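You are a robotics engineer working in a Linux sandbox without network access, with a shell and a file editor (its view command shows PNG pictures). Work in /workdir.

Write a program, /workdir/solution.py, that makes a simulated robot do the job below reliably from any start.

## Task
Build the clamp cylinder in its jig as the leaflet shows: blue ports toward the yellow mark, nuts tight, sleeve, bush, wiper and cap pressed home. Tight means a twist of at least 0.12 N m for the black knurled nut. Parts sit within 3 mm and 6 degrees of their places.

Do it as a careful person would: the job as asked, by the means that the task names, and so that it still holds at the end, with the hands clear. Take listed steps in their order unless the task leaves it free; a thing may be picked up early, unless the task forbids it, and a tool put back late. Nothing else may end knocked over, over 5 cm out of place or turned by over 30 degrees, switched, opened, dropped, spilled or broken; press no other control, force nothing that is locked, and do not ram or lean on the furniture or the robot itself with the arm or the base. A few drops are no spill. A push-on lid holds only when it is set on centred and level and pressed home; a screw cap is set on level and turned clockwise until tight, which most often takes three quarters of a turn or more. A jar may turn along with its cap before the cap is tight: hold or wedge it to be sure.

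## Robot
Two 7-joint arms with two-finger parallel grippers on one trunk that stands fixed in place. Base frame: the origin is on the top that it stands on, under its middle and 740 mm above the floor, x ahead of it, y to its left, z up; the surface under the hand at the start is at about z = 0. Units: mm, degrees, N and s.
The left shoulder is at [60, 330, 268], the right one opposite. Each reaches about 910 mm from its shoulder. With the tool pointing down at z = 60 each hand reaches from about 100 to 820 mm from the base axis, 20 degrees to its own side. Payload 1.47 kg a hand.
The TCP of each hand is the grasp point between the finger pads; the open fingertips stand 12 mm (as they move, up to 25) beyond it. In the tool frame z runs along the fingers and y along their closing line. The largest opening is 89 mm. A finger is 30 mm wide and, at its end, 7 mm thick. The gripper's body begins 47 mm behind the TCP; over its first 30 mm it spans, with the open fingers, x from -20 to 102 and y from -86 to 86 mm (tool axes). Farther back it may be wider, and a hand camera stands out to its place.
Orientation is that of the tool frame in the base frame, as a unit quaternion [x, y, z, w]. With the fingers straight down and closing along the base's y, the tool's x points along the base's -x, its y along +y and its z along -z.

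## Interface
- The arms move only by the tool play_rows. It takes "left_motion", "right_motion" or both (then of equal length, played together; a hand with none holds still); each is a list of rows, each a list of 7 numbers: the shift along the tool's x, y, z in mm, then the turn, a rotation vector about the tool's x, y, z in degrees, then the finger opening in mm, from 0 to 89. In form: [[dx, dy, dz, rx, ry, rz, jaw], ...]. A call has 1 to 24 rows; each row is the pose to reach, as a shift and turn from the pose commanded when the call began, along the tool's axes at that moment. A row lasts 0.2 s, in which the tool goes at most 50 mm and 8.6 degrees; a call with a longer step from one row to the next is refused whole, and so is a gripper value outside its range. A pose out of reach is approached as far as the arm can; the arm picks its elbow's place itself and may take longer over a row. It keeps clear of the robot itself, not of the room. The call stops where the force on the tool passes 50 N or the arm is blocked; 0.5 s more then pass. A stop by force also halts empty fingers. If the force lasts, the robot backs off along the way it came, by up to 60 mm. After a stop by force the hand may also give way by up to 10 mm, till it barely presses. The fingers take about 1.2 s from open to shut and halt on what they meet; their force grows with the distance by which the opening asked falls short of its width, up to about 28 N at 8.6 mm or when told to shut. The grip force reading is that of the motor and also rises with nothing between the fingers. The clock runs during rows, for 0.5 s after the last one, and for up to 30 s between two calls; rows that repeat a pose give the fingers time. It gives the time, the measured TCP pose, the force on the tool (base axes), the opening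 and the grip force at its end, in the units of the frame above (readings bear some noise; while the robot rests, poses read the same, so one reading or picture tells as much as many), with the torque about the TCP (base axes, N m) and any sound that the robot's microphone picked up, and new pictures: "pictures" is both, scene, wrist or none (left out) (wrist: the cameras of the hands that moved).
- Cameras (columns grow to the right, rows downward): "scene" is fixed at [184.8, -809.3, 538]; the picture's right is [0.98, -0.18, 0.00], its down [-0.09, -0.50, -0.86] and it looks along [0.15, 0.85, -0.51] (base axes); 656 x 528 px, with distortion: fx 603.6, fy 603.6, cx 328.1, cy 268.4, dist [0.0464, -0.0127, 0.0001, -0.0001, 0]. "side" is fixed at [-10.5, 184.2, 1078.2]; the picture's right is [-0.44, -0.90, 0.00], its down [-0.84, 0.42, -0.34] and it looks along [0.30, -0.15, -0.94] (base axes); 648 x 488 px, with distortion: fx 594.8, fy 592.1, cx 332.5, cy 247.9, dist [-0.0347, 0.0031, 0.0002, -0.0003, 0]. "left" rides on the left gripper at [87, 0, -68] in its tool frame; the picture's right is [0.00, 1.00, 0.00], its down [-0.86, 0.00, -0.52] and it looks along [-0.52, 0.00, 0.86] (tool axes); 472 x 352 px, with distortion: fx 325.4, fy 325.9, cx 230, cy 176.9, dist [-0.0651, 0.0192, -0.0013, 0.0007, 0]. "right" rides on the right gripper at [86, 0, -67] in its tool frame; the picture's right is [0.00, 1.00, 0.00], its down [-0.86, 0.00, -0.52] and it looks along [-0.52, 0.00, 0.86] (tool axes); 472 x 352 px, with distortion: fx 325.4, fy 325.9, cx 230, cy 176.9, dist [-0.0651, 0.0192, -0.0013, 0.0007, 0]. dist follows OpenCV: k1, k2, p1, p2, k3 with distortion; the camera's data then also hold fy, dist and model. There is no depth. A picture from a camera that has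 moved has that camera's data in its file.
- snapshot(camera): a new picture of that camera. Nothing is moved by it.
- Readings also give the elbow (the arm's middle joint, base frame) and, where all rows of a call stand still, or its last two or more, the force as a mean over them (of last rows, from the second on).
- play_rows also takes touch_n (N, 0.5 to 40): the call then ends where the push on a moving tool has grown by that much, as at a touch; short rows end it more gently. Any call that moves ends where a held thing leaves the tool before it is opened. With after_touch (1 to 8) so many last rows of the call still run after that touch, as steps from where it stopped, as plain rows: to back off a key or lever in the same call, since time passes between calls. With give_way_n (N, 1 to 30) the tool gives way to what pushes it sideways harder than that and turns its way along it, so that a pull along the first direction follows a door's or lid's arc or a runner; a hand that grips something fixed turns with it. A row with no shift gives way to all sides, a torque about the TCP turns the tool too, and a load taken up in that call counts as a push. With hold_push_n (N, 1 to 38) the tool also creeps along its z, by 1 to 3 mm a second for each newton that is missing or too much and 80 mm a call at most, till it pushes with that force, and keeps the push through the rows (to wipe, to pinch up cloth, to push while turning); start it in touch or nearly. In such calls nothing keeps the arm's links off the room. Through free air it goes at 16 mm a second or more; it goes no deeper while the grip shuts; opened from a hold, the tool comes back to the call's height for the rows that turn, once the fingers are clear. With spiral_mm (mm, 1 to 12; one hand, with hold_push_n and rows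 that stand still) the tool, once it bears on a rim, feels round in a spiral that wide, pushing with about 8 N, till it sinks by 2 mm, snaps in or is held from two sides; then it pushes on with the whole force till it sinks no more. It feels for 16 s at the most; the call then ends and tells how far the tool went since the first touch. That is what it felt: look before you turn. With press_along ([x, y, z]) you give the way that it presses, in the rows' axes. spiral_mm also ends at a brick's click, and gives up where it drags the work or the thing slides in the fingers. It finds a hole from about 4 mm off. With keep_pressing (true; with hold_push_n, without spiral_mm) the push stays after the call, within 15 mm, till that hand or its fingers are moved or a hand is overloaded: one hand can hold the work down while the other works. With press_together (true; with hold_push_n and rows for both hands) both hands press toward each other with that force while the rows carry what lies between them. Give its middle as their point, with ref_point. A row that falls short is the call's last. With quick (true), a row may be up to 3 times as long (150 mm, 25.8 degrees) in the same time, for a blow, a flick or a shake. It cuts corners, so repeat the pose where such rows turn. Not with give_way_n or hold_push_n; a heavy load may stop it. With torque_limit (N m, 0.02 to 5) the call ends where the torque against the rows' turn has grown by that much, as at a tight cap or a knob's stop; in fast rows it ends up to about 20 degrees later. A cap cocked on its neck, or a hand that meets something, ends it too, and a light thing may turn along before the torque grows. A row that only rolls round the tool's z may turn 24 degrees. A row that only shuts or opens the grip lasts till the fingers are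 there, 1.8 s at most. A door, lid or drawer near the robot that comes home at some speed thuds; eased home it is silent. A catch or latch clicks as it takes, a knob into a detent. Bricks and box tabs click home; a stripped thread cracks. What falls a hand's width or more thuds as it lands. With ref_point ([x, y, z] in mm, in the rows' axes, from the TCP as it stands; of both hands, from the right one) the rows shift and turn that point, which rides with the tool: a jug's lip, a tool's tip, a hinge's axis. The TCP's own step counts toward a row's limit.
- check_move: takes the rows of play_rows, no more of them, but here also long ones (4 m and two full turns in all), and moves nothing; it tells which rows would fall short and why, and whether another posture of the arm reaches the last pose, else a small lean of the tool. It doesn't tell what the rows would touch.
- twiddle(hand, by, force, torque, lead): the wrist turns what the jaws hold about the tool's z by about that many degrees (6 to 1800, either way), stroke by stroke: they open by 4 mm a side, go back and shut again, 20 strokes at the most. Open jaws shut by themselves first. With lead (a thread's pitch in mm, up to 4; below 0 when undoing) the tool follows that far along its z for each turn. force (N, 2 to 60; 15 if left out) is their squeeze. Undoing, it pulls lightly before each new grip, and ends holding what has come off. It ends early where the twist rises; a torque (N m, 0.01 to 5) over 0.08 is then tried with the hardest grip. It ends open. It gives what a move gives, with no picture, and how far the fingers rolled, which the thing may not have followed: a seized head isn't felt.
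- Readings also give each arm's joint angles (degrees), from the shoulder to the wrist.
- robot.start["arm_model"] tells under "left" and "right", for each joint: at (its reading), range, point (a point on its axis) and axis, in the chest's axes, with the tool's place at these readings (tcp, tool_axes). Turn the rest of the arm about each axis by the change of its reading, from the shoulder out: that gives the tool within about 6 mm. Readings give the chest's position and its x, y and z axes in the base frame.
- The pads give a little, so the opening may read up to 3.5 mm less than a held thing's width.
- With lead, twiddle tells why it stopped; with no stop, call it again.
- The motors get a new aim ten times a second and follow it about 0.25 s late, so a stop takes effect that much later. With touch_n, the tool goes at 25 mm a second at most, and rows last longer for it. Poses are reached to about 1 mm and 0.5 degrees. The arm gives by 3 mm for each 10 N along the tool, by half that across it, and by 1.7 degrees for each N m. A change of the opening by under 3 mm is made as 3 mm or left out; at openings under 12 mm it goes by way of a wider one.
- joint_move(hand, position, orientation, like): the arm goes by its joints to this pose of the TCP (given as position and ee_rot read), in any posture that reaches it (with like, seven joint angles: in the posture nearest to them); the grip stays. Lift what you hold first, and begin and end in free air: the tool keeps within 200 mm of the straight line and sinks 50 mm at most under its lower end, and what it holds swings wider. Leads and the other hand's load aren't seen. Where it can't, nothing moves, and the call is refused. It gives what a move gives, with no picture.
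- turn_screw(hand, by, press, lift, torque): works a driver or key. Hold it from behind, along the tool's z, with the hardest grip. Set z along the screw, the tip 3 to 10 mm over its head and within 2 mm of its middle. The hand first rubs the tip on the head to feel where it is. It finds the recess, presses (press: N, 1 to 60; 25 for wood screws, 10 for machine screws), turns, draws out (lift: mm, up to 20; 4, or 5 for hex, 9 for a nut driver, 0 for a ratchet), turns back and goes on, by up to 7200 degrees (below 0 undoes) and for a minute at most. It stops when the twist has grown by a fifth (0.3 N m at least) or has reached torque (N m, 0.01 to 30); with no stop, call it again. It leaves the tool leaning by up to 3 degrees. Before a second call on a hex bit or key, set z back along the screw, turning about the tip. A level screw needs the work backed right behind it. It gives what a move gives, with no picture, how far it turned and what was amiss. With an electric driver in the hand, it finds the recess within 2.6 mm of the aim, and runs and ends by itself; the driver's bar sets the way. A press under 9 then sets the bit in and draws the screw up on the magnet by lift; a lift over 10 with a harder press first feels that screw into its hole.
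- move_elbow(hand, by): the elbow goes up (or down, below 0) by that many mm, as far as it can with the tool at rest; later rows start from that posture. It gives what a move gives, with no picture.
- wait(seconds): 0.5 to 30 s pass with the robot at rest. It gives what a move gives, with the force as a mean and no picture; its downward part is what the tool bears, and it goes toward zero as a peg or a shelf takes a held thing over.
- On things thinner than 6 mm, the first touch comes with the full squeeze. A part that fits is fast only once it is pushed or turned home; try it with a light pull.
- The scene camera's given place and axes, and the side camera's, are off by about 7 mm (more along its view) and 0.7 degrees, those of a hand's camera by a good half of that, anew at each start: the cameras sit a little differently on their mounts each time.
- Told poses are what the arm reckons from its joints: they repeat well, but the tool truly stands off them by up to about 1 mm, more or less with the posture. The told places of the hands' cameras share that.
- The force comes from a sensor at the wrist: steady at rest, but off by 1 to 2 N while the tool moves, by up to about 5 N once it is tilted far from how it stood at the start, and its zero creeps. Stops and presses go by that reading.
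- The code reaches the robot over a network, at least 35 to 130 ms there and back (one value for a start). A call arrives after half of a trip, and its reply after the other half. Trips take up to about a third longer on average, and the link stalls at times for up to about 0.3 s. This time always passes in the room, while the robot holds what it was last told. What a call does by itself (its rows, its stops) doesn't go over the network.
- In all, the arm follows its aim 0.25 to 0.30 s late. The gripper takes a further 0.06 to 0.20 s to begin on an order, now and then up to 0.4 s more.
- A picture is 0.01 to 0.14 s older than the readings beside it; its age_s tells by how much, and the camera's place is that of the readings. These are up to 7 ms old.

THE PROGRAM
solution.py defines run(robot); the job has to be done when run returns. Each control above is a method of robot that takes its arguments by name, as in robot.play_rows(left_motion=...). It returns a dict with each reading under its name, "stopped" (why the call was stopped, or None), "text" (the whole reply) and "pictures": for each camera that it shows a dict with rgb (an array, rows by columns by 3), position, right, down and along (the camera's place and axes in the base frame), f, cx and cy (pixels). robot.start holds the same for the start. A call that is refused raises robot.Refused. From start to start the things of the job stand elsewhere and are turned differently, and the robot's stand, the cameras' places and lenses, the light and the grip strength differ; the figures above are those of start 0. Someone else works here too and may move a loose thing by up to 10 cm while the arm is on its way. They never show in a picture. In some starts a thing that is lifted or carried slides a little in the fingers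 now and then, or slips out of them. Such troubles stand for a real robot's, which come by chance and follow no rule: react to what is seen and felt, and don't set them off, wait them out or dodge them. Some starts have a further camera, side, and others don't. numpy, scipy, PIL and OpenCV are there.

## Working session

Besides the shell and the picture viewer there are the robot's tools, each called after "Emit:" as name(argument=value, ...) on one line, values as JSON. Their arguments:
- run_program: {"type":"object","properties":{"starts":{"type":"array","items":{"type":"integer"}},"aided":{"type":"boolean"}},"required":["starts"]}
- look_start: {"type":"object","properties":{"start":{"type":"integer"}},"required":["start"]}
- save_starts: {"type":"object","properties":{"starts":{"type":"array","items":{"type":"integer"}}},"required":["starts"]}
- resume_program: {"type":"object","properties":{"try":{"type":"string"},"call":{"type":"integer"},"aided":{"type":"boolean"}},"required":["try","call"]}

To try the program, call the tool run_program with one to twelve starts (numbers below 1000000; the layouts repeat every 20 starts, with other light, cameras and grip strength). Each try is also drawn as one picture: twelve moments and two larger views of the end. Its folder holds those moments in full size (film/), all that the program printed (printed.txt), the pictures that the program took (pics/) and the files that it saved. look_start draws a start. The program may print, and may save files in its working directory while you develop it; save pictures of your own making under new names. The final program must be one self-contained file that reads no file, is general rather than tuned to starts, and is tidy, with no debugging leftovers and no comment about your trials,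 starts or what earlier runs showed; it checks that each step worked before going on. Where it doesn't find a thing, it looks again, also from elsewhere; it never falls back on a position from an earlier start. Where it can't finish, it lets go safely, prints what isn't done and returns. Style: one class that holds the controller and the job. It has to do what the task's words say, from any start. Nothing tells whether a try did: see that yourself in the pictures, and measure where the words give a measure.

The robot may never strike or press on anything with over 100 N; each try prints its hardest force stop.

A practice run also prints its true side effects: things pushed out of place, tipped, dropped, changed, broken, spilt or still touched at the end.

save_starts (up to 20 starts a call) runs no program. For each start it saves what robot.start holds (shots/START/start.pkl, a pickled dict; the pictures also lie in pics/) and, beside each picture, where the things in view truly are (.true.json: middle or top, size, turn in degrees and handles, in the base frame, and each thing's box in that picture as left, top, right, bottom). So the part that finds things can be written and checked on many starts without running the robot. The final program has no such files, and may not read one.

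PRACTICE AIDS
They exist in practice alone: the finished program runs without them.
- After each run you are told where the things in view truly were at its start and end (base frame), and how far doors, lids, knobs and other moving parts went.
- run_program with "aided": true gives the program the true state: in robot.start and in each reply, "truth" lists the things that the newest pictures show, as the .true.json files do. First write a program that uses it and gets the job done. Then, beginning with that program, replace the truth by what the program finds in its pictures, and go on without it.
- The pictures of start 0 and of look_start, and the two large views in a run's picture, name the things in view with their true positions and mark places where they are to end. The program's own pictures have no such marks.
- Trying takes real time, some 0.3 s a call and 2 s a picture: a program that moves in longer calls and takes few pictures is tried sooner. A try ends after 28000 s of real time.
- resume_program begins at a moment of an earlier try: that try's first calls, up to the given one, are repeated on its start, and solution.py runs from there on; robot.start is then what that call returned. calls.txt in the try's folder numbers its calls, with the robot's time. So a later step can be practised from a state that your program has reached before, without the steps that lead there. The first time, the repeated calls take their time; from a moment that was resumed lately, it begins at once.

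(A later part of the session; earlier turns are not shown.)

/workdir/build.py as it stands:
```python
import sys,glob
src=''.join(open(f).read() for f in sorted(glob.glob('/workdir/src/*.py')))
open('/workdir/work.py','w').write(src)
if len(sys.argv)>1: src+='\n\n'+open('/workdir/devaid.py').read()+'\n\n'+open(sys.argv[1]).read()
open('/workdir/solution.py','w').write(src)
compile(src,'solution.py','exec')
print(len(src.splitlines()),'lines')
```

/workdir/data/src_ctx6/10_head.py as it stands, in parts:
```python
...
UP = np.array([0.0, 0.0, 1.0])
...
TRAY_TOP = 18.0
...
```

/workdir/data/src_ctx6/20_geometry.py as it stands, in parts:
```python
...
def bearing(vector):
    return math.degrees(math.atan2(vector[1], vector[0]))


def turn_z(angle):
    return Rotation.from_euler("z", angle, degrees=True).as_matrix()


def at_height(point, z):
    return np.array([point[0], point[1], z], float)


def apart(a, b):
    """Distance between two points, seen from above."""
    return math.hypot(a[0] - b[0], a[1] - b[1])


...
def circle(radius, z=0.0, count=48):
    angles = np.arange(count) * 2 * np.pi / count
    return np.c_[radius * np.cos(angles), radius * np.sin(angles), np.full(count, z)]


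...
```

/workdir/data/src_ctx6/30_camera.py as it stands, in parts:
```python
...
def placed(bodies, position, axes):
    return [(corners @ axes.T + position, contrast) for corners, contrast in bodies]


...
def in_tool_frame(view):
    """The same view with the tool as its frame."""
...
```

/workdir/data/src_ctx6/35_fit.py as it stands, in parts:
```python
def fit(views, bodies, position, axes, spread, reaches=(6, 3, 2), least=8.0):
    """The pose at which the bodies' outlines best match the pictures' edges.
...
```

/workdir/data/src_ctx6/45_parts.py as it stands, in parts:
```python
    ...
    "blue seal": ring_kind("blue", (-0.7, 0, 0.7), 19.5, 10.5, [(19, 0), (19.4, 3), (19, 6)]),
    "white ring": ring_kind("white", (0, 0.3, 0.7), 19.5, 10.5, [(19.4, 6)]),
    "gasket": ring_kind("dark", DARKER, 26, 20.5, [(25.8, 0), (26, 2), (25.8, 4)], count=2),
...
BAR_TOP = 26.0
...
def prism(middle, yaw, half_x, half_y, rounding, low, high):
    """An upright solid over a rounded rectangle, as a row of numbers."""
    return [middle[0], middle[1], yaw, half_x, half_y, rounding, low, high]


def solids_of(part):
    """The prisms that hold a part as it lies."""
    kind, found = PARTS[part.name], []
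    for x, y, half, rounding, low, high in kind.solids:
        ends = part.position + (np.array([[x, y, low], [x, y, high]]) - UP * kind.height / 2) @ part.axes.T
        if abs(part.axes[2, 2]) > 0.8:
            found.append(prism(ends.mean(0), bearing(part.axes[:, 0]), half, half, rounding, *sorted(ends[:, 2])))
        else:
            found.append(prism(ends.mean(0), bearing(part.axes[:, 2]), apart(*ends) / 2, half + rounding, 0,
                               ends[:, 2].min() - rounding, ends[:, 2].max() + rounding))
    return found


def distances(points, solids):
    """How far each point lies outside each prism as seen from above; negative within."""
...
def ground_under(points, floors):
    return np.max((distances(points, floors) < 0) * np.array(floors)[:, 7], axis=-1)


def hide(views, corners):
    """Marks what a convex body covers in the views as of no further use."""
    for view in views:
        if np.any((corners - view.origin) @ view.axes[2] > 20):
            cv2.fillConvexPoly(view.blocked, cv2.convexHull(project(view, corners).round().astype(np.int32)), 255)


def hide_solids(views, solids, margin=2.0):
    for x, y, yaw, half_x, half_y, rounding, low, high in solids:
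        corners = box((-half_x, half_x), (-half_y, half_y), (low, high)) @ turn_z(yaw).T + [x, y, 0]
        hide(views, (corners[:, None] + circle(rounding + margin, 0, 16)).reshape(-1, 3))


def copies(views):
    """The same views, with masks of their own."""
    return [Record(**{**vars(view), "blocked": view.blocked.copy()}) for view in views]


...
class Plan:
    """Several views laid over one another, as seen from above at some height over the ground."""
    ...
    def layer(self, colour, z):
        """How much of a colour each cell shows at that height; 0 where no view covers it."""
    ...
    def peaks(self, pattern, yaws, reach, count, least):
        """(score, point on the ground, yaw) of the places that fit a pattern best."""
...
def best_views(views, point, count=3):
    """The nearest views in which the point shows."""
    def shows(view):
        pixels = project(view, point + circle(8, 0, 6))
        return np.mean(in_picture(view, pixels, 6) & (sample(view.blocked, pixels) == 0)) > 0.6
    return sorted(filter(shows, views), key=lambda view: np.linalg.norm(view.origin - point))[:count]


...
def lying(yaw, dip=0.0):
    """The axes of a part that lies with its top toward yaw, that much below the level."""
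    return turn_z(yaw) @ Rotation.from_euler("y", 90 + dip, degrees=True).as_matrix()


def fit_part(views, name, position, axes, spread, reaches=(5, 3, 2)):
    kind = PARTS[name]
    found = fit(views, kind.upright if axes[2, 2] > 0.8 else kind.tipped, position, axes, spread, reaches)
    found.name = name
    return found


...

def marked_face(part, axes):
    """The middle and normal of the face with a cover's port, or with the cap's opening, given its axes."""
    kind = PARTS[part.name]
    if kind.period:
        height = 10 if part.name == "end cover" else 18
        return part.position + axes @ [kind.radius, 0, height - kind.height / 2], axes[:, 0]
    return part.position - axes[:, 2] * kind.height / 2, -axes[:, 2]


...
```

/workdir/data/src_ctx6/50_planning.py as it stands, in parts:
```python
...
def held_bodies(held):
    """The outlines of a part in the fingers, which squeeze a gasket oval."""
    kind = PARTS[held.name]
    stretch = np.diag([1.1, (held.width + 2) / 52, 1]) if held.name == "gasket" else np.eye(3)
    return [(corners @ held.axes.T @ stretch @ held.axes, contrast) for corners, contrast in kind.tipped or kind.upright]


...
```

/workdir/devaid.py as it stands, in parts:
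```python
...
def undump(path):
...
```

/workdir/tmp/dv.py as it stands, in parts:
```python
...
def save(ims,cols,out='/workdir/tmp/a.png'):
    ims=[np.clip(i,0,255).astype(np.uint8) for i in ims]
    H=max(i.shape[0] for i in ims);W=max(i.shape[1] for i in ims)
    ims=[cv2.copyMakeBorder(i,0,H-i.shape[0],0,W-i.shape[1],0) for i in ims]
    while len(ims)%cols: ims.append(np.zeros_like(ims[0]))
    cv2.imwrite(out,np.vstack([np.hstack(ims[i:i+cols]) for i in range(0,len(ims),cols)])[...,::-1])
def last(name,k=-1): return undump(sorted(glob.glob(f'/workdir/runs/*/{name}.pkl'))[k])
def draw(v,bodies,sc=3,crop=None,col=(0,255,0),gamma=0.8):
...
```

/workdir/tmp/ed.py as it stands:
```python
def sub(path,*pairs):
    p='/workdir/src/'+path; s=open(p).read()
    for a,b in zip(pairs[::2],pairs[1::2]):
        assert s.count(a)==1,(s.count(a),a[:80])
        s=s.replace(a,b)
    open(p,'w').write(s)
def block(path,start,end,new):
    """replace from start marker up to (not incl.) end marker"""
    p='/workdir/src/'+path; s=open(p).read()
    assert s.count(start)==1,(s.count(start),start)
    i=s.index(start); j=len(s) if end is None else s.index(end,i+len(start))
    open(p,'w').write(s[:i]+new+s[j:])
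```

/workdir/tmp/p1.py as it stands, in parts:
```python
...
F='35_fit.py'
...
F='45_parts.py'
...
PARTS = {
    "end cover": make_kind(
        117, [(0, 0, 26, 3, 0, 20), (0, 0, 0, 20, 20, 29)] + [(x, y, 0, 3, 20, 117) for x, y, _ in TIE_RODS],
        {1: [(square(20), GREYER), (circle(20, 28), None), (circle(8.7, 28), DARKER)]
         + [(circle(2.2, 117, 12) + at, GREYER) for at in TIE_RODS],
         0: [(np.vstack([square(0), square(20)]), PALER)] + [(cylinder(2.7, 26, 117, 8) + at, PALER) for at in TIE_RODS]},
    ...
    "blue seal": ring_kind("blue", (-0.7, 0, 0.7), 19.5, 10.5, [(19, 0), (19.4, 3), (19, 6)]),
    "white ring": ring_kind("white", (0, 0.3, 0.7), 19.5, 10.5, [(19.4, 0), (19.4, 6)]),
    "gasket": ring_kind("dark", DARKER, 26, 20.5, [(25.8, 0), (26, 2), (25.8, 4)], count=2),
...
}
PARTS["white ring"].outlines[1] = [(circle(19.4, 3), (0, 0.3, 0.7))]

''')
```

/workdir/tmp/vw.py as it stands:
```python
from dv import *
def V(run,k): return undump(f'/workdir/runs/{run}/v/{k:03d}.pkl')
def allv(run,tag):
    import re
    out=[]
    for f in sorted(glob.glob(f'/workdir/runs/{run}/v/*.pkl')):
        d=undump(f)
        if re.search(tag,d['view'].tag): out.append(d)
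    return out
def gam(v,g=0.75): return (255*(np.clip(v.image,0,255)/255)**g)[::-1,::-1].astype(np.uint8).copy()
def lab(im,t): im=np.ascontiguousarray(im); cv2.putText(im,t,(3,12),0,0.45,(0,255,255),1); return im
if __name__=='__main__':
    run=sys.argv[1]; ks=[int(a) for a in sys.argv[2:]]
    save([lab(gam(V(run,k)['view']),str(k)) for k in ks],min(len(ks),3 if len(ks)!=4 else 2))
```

```bash
cd /workdir/tmp; python3 - <<'E'
s=open('p1.py').read()
s=s.replace('''[(19.4, 0), (19.4, 6)]),''','''[(19.4, 6)]),''').replace('''PARTS["white ring"].outlines[1] = [(circle(19.4, 3), (0, 0.3, 0.7))]\n''','')
open('p1.py','w').write(s)
E
cat >> p1.py <<'E'
sub(F,'''def solids_of(part):''','''def lie_of(axes):
    """1 for a part that stands upright, -1 for one upside down, 0 for one that lies."""
    return int(np.sign(axes[2, 2])) if abs(axes[2, 2]) > 0.8 else 0


def is_askew(part):
    """Whether a ring leans on something."""
    return PARTS[part.name].is_ring and abs(part.axes[2, 2]) < 0.99


def solids_of(part):''','''        if abs(part.axes[2, 2]) > 0.8:
            found.append(prism(ends.mean(0), bearing(part.axes[:, 0]), half, half, rounding, *sorted(ends[:, 2])))
        else:
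            found.append(prism(ends.mean(0), bearing(part.axes[:, 2]), apart(*ends) / 2, half + rounding, 0,
                               ends[:, 2].min() - rounding, ends[:, 2].max() + rounding))
''','''        rise = (half + rounding) * np.linalg.norm(part.axes[:2, 2])
        heights = ends[:, 2].min() - rise, ends[:, 2].max() + rise
        if lie_of(part.axes) or kind.is_ring:
            found.append(prism(ends.mean(0), bearing(part.axes[:, 0]), half, half, rounding, *heights))
        else:
            found.append(prism(ends.mean(0), bearing(part.axes[:, 2]), apart(*ends) / 2, half + rounding, 0, *heights))
''')
block(F,'def fit_part(','def marked_face(','''def outlines_of(name, lie):
    return PARTS[name].outlines.get(lie, PARTS[name].outlines[0])


def fit_part(views, name, position, axes, spread, reaches=(5, 3, 2)):
    bodies = outlines_of(name, lie_of(axes))
    found = fit(views, bodies, position, axes, spread, reaches, tolerance=1.7 if bodies[0][1] == PALER else 0.9)
    found.name = name
    return found


def ways_to_rest(name, way, yaw, ground, has_fallen):
    """(height of the middle, axes, freedom to turn, doubt) of the ways in which a part can rest on the ground."""
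    kind, ways = PARTS[name], []
    if way in ("upright", "either"):
        levels = [BAR_TOP] + [ground] * has_fallen if kind.is_ring and ground == TRAY_TOP else [ground]
        ends = [np.eye(3)] + [FLIP] * (has_fallen and -1 in kind.outlines)
        ways += [(level + kind.height / 2, turn_z(yaw) @ end, (0, 0, 6 * bool(kind.period)), 0)
                 for level in levels for end in ends]
    if way == "either":
        ways += [(ground + kind.radius, lying(turn), (4, 4, 25), 0.05)
                 for turn in range(0, 360 if name == "bush" else 180, 45)]
    elif way != "upright":
        ways += [(ground + kind.side[0], lying(yaw, kind.side[1]), (1 + 3 * has_fallen,) * 2 + (5,), 0)]
    if kind.is_ring and has_fallen:
        ways += [(ground + kind.height / 2 + kind.radius * math.sin(math.radians(tilt)), lying(turn, tilt - 90),
                  (8, 8, 0), 0.12) for tilt in (20, 45) for turn in range(0, 360, 60)]
    return ways


def settle(views, name, way, middle, yaw, floors, has_fallen):
    """The part that best explains the views, from the ways in which it can rest about that point."""
    views = best_views(views, middle)
    if not views:
        return None
    ray, fits = middle - views[0].origin, []
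    for z, axes, turns, doubt in ways_to_rest(name, way, yaw, float(ground_under(middle, floors)), has_fallen):
        guess = middle + ray * (z - middle[2]) / ray[2] if has_fallen else at_height(middle, z)
        loose = len(views) > 1 or turns[0] == 8
        for height in (4, 0.5) if loose else (0.7,):
            found = fit_part(views, name, guess, axes, (3, 3, height, *turns), (8, 4, 2) if has_fallen else (5, 3, 2))
            if lowest_point(found) > ground_under(found.position + circle(PARTS[name].radius, 0, 8), floors).min() - 3:
                break
        found.doubt = doubt
        fits.append(found)
    return max(fits, key=lambda found: found.match - found.doubt)


def lowest_point(part):
    return min(solid[6] for solid in solids_of(part))


def pattern_height(pattern):
    return max(pattern, key=lambda layer: layer[3])[1]


def find_parts(views, wanted, furniture, known, low=(-60, -900), high=(950, 900), has_fallen=False):
    """Looks for so many parts of each name, leaving out what the known solids cover."""
    views = copies(views)
    hide_solids(views, furniture.spots + known)
    for leaflet in furniture.leaflets:
        hide(views, leaflet)
    plan = Plan(views, low, high, 2.0, furniture.floors)
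    parts, missing = [], dict(wanted)
    # The holes of the other parts look like nuts, so the nuts come last.
    for names in ([name for name in wanted if name != "nut"], [name for name in wanted if name == "nut"]):
        candidates = []
        for name in filter(wanted.get, names):
            kind = PARTS[name]
            for way, pattern in kind.patterns.items():
                if way == "fallen" and not has_fallen:
                    continue
                lies = way in ("lying", "fallen")
                yaws = range(0, 360 if lies else kind.period or 1, 6)
                reach = max(kind.height / 2 * lies, 1.4 * kind.radius) + 13
                for score, foot, yaw in plan.peaks(pattern, yaws, reach, wanted[name] + 2, 0.15 if has_fallen else 0.3):
                    middle = foot + UP * (kind.side[0] if lies else pattern_height(pattern) if kind.is_ring
                                          else kind.height / 2)
                    part = settle(views, name, way, middle, yaw, furniture.floors, has_fallen)
                    if part:
                        on_label = name == "sleeve" and distances(foot, [furniture.label])[0] < 3
                        part.quality, part.way = part.match + 0.5 * score - 0.27 * on_label, way
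                        candidates.append(part)
        for part in sorted(candidates, key=lambda part: -part.quality):
            taken = [solid for other in parts for solid in solids_of(other)]
            if part.quality > 0.7 and missing[part.name] and np.all(distances(part.position, taken) > 2):
                parts.append(part)
                missing[part.name] -= 1
                hide_solids(views, solids_of(part))
        plan.layers.clear()
    return parts


def laid_down(part, floors):
    """The pose in which a part rests on its ground, nearest to the one given."""
    kind, lie = PARTS[part.name], lie_of(part.axes)
    ground = float(ground_under(part.position, floors))
    if not lie:
        axis = lying(bearing(part.axes[:, 2]), kind.side[1])[:, 2]
        height = ground + kind.side[0]
    else:
        on_bar = kind.is_ring and part.position[2] - kind.height / 2 > (TRAY_TOP + BAR_TOP) / 2
        axis, height = lie * UP, (BAR_TOP if on_bar else ground) + kind.height / 2
    return at_height(part.position, height), Rotation.align_vectors(axis, part.axes[:, 2])[0].as_matrix() @ part.axes


def refit(views, part, floors):
    """A known part's pose from close views. One that lies flat keeps to its ground."""
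    if is_askew(part):
        return fit_part(views, part.name, part.position, part.axes, (3, 3, 1, 2, 2, 2), (8, 4, 2))
    position, axes = laid_down(part, floors)
    turns = (0, 0, 5 * bool(PARTS[part.name].period)) if lie_of(axes) else (3, 3, 10)
    if part.position[2] > position[2] + 4:
        return fit_part(views, part.name, part.position, axes if lie_of(axes) else part.axes, (3, 3, 3, *turns), (8, 4, 2))
    return fit_part(views, part.name, position, axes, (3, 3, 0.7, *turns), (8, 4, 2))


''')
sub('50_planning.py','''for corners, contrast in kind.tipped or kind.upright]''','''
            for corners, contrast in outlines_of(held.name, int(held.name in ("end cover", "rod cover", "barrel")))]''','''    kind = PARTS[held.name]
    stretch''','''    stretch''')
E
python3 p1.py && cd .. && python3 build.py && cd tmp && cat > t25.py <<'E'
from vw import *
import time
from multiprocessing import Pool
BASES=[prism((60,y),0,0,0,68,0,200) for y in(-330,330)]+[prism((20,0),0,0,0,58,0,200)]
def desc(p,t):
    return f'e{np.linalg.norm(p.position-t["centre"]):.1f} t{p.tilt:.0f} m{p.match:.2f}'
def one(f):
    d=undump(f); t=d['truth']; name=d['name']; F=d['furniture']; vs=[v for v in d['views'] if v.camera!='scene']; t0=time.time()
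    known=BASES+[s for p in d['loose'] for s in solids_of(p)]+[s for s in F.solids if s[3]==0 and s[6]==0]
    out=f'{f[18:26]} {name:12s} z{t["centre"][2]:.0f} t{t["tilt"]:3d} |'
    P=None
    for n in (1,2,3):
        c=np.array(t['centre'][:2])
        r=find_parts(vs[:n],{name:1},F,known,c-200,c+200,True)
        if r: P=r[0]; out+=f' n{n} {P.way} q{P.quality:.2f} {desc(P,t)} |'
        if r and apart(P.position,c)<25: break
    if not P or apart(P.position,c)>25: return out+' NOT FOUND'
    seen=best_views(vs[:n],P.position)
    for v in vs[-2:]:
        if v in seen: continue
        A=refit([v],P,F.floors); seen=seen[-2:]+[v]
        B=settle(seen,name,P.way,P.position,bearing(P.axes[:,0 if lie_of(P.axes) else 2]),F.floors,True)
        out+=f' A {desc(A,t)} B {desc(B,t)} |'
        w=P.way; P=B if B.match>A.match-0.12 else A; P.way=w
    return out+f' {time.time()-t0:.0f}s'
if __name__=='__main__':
    cv2.setNumThreads(1)
    fs=sorted(glob.glob('/workdir/runs/048_*/drop_*.pkl'),key=lambda f:f.split('/')[-1])
    if len(sys.argv)>1: fs=[f for f in fs if any(a in f for a in sys.argv[1:])]
    for o in Pool(2).imap(one,fs): print(o,flush=True)
E
python3 t25.py
```

```text
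1966 lines
start11/ barrel       z28 t  0 | n1 upright q1.25 e1.0 t0 m0.85 | A e0.8 t0 m0.70 B e1.3 t0 m0.88 | A e0.8 t0 m0.60 B e0.8 t0 m0.67 | 0s
start10/ barrel       z28 t180 | n3 upright q1.30 e0.4 t0 m0.78 | A e2.1 t0 m0.66 B e1.8 t0 m0.65 | 1s
start16/ barrel       z28 t  0 | n3 upright q1.25 e0.1 t0 m0.69 | A e1.4 t0 m0.52 B e1.7 t0 m0.59 | 1s
start17/ barrel       z28 t  0 | n1 upright q1.18 e0.7 t0 m0.73 | A e0.8 t0 m0.85 B e1.6 t0 m0.79 | A e1.9 t0 m0.62 B e0.8 t0 m0.60 | 0s
start11/ blue seal    z17 t 55 | n1 upright q1.17 e3.9 t22 m0.90 | A e5.9 t22 m0.16 B e3.0 t57 m0.95 | A e3.3 t58 m0.95 B e1.4 t56 m0.86 | 1s
start10/ blue seal    z3 t180 | n1 upright q1.37 e1.0 t0 m0.88 | A e0.9 t0 m0.89 B e2.0 t0 m0.95 | A e1.4 t0 m0.87 B e1.2 t0 m0.87 | 1s
start16/ blue seal    z21 t180 | n1 upright q1.07 e1.7 t0 m0.71 | A e1.3 t0 m0.52 B e2.7 t0 m0.74 | A e1.6 t0 m0.74 B e2.1 t0 m0.73 | 1s
start17/ blue seal    z30 t 24 | NOT FOUND
start11/ bush         z12 t180 | n1 either q1.38 e1.2 t180 m0.90 | A e1.5 t180 m0.78 B e1.4 t180 m0.83 | A e0.8 t180 m0.62 B e1.0 t180 m0.71 | 1s
start10/ bush         z12 t  0 | n1 either q1.38 e1.3 t0 m0.90 | A e0.6 t0 m0.92 B e1.6 t0 m0.92 | A e0.6 t0 m0.78 B e0.9 t0 m0.80 | 1s
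start16/ bush         z12 t180 | n3 either q1.36 e1.0 t180 m0.88 | A e1.1 t180 m0.75 B e1.3 t180 m0.79 | 1s
start17/ bush         z12 t180 | NOT FOUND
start11/ cap          z18 t 90 | n1 either q1.18 e1.1 t90 m0.74 | A e0.6 t91 m0.78 B e2.9 t90 m0.84 | A e0.6 t91 m0.86 B e1.3 t92 m0.87 | 0s
start10/ cap          z8 t 90 | NOT FOUND
start16/ cap          z9 t  0 | n1 either q1.22 e0.5 t0 m0.83 | A e0.0 t0 m0.80 B e0.1 t0 m0.88 | A e0.5 t0 m0.88 B e1.1 t0 m0.92 | 0s
start17/ cap          z26 t 87 | n1 either q1.30 e0.8 t90 m0.83 | A e0.8 t91 m0.76 B e1.4 t91 m0.90 | A e0.8 t90 m0.89 B e0.9 t90 m0.91 | 0s
start10/ end cover    z51 t 78 | NOT FOUND
start16/ end cover    z27 t 92 | n3 fallen q0.98 e1.1 t86 m0.42 | A e0.8 t92 m0.52 B e1.1 t92 m0.50 | 1s
start17/ end cover    z40 t 79 | NOT FOUND
start11/ gasket       z27 t 16 | n1 upright q1.20 e2.7 t17 m0.90 | A e2.5 t17 m0.85 B e1.6 t16 m0.92 | A e2.0 t16 m0.85 B e1.2 t16 m0.89 | 1s
start10/ gasket       z28 t 19 | NOT FOUND
start16/ gasket       z13 t154 | n2 upright q1.06 e0.5 t26 m0.90 | A e0.5 t26 m0.93 B e0.4 t26 m0.93 | 1s
start17/ gasket       z20 t180 | n1 upright q1.06 e1.0 t0 m0.73 | A e0.5 t0 m0.86 B e1.3 t0 m0.82 | A e0.6 t0 m0.90 B e0.5 t0 m0.86 | 1s
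start11/ nut          z20 t180 | n1 either q0.77 e5.5 t91 m0.39 | A e3.2 t89 m0.30 B e2.4 t0 m0.72 | A e0.7 t0 m0.87 B e0.7 t0 m0.76 | 0s
start10/ nut          z7 t 90 | n3 either q1.32 e1.0 t89 m0.89 | A e1.4 t89 m0.78 B e0.6 t89 m0.84 | 0s
start16/ nut          z7 t 90 | n1 either q1.26 e1.0 t90 m0.80 | A e1.4 t89 m0.86 B e3.3 t90 m0.93 | A e0.9 t90 m0.66 B e1.6 t91 m0.77 | 0s
start17/ nut          z7 t 90 | n1 either q1.26 e0.8 t89 m0.86 | A e0.7 t91 m0.74 B e0.7 t90 m0.86 | A e0.4 t90 m0.88 B e1.0 t90 m0.87 | 0s
start11/ piston plate z21 t  0 | n1 upright q1.05 e0.9 t0 m0.83 | A e0.5 t0 m0.91 B e2.6 t0 m0.95 | A e0.8 t0 m0.71 B e0.5 t6 m0.85 | 1s
start10/ piston plate z21 t  0 | n1 upright q1.24 e7.8 t0 m0.91 | A e7.3 t0 m0.93 B e2.4 t0 m0.96 | A e1.0 t0 m0.84 B e1.0 t0 m0.81 | 2s
start16/ piston plate z21 t  0 | n1 upright q1.28 e8.0 t0 m0.91 | A e7.4 t0 m0.90 B e1.7 t0 m0.96 | A e0.7 t0 m0.87 B e0.5 t0 m0.87 | 1s
start17/ piston plate z15 t 48 | n1 upright q1.18 e6.2 t30 m0.88 | A e8.1 t30 m0.22 B e1.8 t51 m0.82 | A e1.0 t52 m0.88 B e1.0 t52 m0.85 | 1s
start11/ piston rod   z64 t  0 | n1 upright q1.25 e0.8 t0 m0.74 | A e0.9 t0 m0.68 B e1.1 t0 m0.73 | A e0.6 t0 m0.45 B e0.6 t0 m0.62 | 0s
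start10/ piston rod   z18 t 92 | n1 lying q0.82 e10.3 t97 m0.30 | A e10.9 t95 m0.29 B e8.1 t93 m0.31 | A e9.1 t92 m0.13 B e4.8 t93 m0.20 | 0s
start16/ piston rod   z74 t  0 | n1 upright q1.33 e1.2 t0 m0.79 | A e0.7 t0 m0.70 B e0.7 t0 m0.80 | A e2.1 t0 m0.62 B e0.7 t0 m0.57 | 0s
start17/ piston rod   z64 t  0 | n1 upright q1.37 e0.9 t0 m0.85 | A e0.8 t0 m0.56 B e0.7 t0 m0.72 | A e2.4 t0 m0.58 B e1.5 t0 m0.53 | 0s
start11/ rod cover    z32 t180 | n1 upright q1.21 e0.8 t180 m0.86 | A e0.8 t180 m0.92 B e1.2 t180 m0.90 | A e0.9 t180 m0.90 B e0.8 t180 m0.91 | 1s
start10/ rod cover    z14 t  0 | n1 upright q0.73 e162.4 t0 m0.35 | n3 upright q1.47 e1.0 t0 m0.96 | A e0.9 t0 m0.98 B e0.8 t0 m0.83 | 1s
start16/ rod cover    z14 t180 | n1 upright q1.43 e0.8 t180 m0.91 | A e0.4 t180 m0.96 B e1.3 t180 m0.94 | A e2.1 t180 m0.91 B e1.6 t180 m0.89 | 1s
start17/ rod cover    z14 t180 | n1 fallen q0.88 e124.1 t91 m0.53 | n2 upright q1.38 e0.4 t180 m0.88 | A e0.8 t180 m0.89 B e0.6 t180 m0.89 | A e1.5 t180 m0.88 B e0.8 t180 m0.83 | 1s
start11/ sleeve       z7 t180 | n1 either q1.34 e0.9 t0 m0.88 | A e0.6 t0 m0.87 B e2.3 t0 m0.93 | A e0.4 t0 m0.53 B e1.0 t0 m0.74 | 1s
start10/ sleeve       z7 t  0 | n3 either q1.31 e1.4 t0 m0.86 | A e0.7 t0 m0.73 B e1.6 t0 m0.74 | 1s
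start16/ sleeve       z7 t  0 | n1 either q1.24 e0.8 t0 m0.76 | A e0.3 t0 m0.75 B e1.1 t0 m0.78 | A e0.3 t0 m0.60 B e0.8 t0 m0.72 | 0s
start17/ sleeve       z25 t  0 | n1 either q1.33 e0.6 t0 m0.91 | A e0.8 t0 m0.88 B e1.4 t0 m0.93 | A e0.6 t0 m0.78 B e0.7 t0 m0.82 | 0s
start11/ white ring   z3 t  0 | n1 upright q1.10 e0.8 t0 m0.68 | A e1.7 t0 m0.75 B e1.4 t0 m0.77 | A e1.0 t0 m0.85 B e1.3 t0 m0.80 | 1s
start10/ white ring   z9 t161 | NOT FOUND
start17/ white ring   z21 t  0 | n1 upright q1.16 e0.9 t0 m0.85 | A e0.1 t0 m0.90 B e0.8 t0 m0.90 | A e1.8 t0 m0.68 B e0.5 t0 m0.82 | 1s
start11/ wiper        z22 t  0 | n1 upright q1.35 e8.6 t0 m0.86 | A e8.0 t0 m0.61 B e1.6 t0 m0.93 | A e0.9 t0 m0.91 B e1.0 t0 m0.96 | 1s
start10/ wiper        z22 t  0 | n1 upright q1.34 e8.0 t0 m0.87 | A e7.8 t0 m0.65 B e1.4 t0 m0.94 | A e0.8 t0 m0.88 B e1.2 t0 m0.96 | 1s
start16/ wiper        z4 t  0 | n1 upright q1.33 e0.8 t0 m0.85 | A e0.3 t0 m0.70 B e1.0 t0 m0.84 | A e0.4 t0 m0.67 B e0.2 t0 m0.76 | 1s
start17/ wiper        z22 t  0 | n1 upright q1.35 e8.0 t0 m0.87 | A e7.8 t0 m0.82 B e1.2 t0 m0.94 | A e1.2 t0 m0.92 B e1.1 t0 m0.96 | 1s
```

```bash
cd /workdir/tmp; cat > t26.py <<'E'
from vw import *
ims=[]
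for run in ('048_start10','048_start11','048_start16','048_start17'):
    for d in allv(run,'pick$'):
        h=d['held']
        if h and h.name=='gasket':
            v=in_tool_frame(d['view']); 
            for sx in (1.1,1.15,1.2,1.25):
                S=np.diag([sx,(h.width+2)/52,1]); B=[(c@h.axes.T@S@h.axes,k) for c,k in outlines_of('gasket',1)]
                f=fit([v],B,h.position,h.axes,(2,.5,2,.5,3,.5),(14,7,3,2)); print(run,h.width,sx,round(f.match,2),f.position-h.position)
            ims.append(draw(v,placed(B,h.position,h.axes),1))
save(ims,2)
E
python3 t26.py
```

```text
048_start10 28.1 1.1 0.58 [-0.39 -0.89  0.48]
048_start10 28.1 1.15 0.56 [-0.21 -0.82  0.2 ]
048_start10 28.1 1.2 0.51 [-0.47 -0.87  0.41]
048_start10 28.1 1.25 0.53 [-0.77 -0.9   0.71]
048_start11 28.4 1.1 0.26 [-2.07  1.52  0.41]
048_start11 28.4 1.15 0.29 [-2.25  1.47 -0.82]
048_start11 28.4 1.2 0.29 [-3.14  1.44 -0.44]
048_start11 28.4 1.25 0.3 [-2.99  1.35 -2.34]
048_start16 27.5 1.1 0.69 [-1.85  0.61  2.79]
048_start16 27.5 1.15 0.65 [-1.61  0.73  2.35]
048_start16 27.5 1.2 0.66 [-1.89  0.03  1.65]
048_start16 27.5 1.25 0.64 [-2.05  0.65  2.5 ]
048_start17 28.0 1.1 0.93 [-4.5  -0.2   3.71]
048_start17 28.0 1.15 0.93 [-5.96 -0.19  4.54]
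048_start17 28.0 1.2 0.93 [-6.91 -0.19  4.81]
048_start17 28.0 1.25 0.93 [-7.47 -0.18  4.8 ]
```

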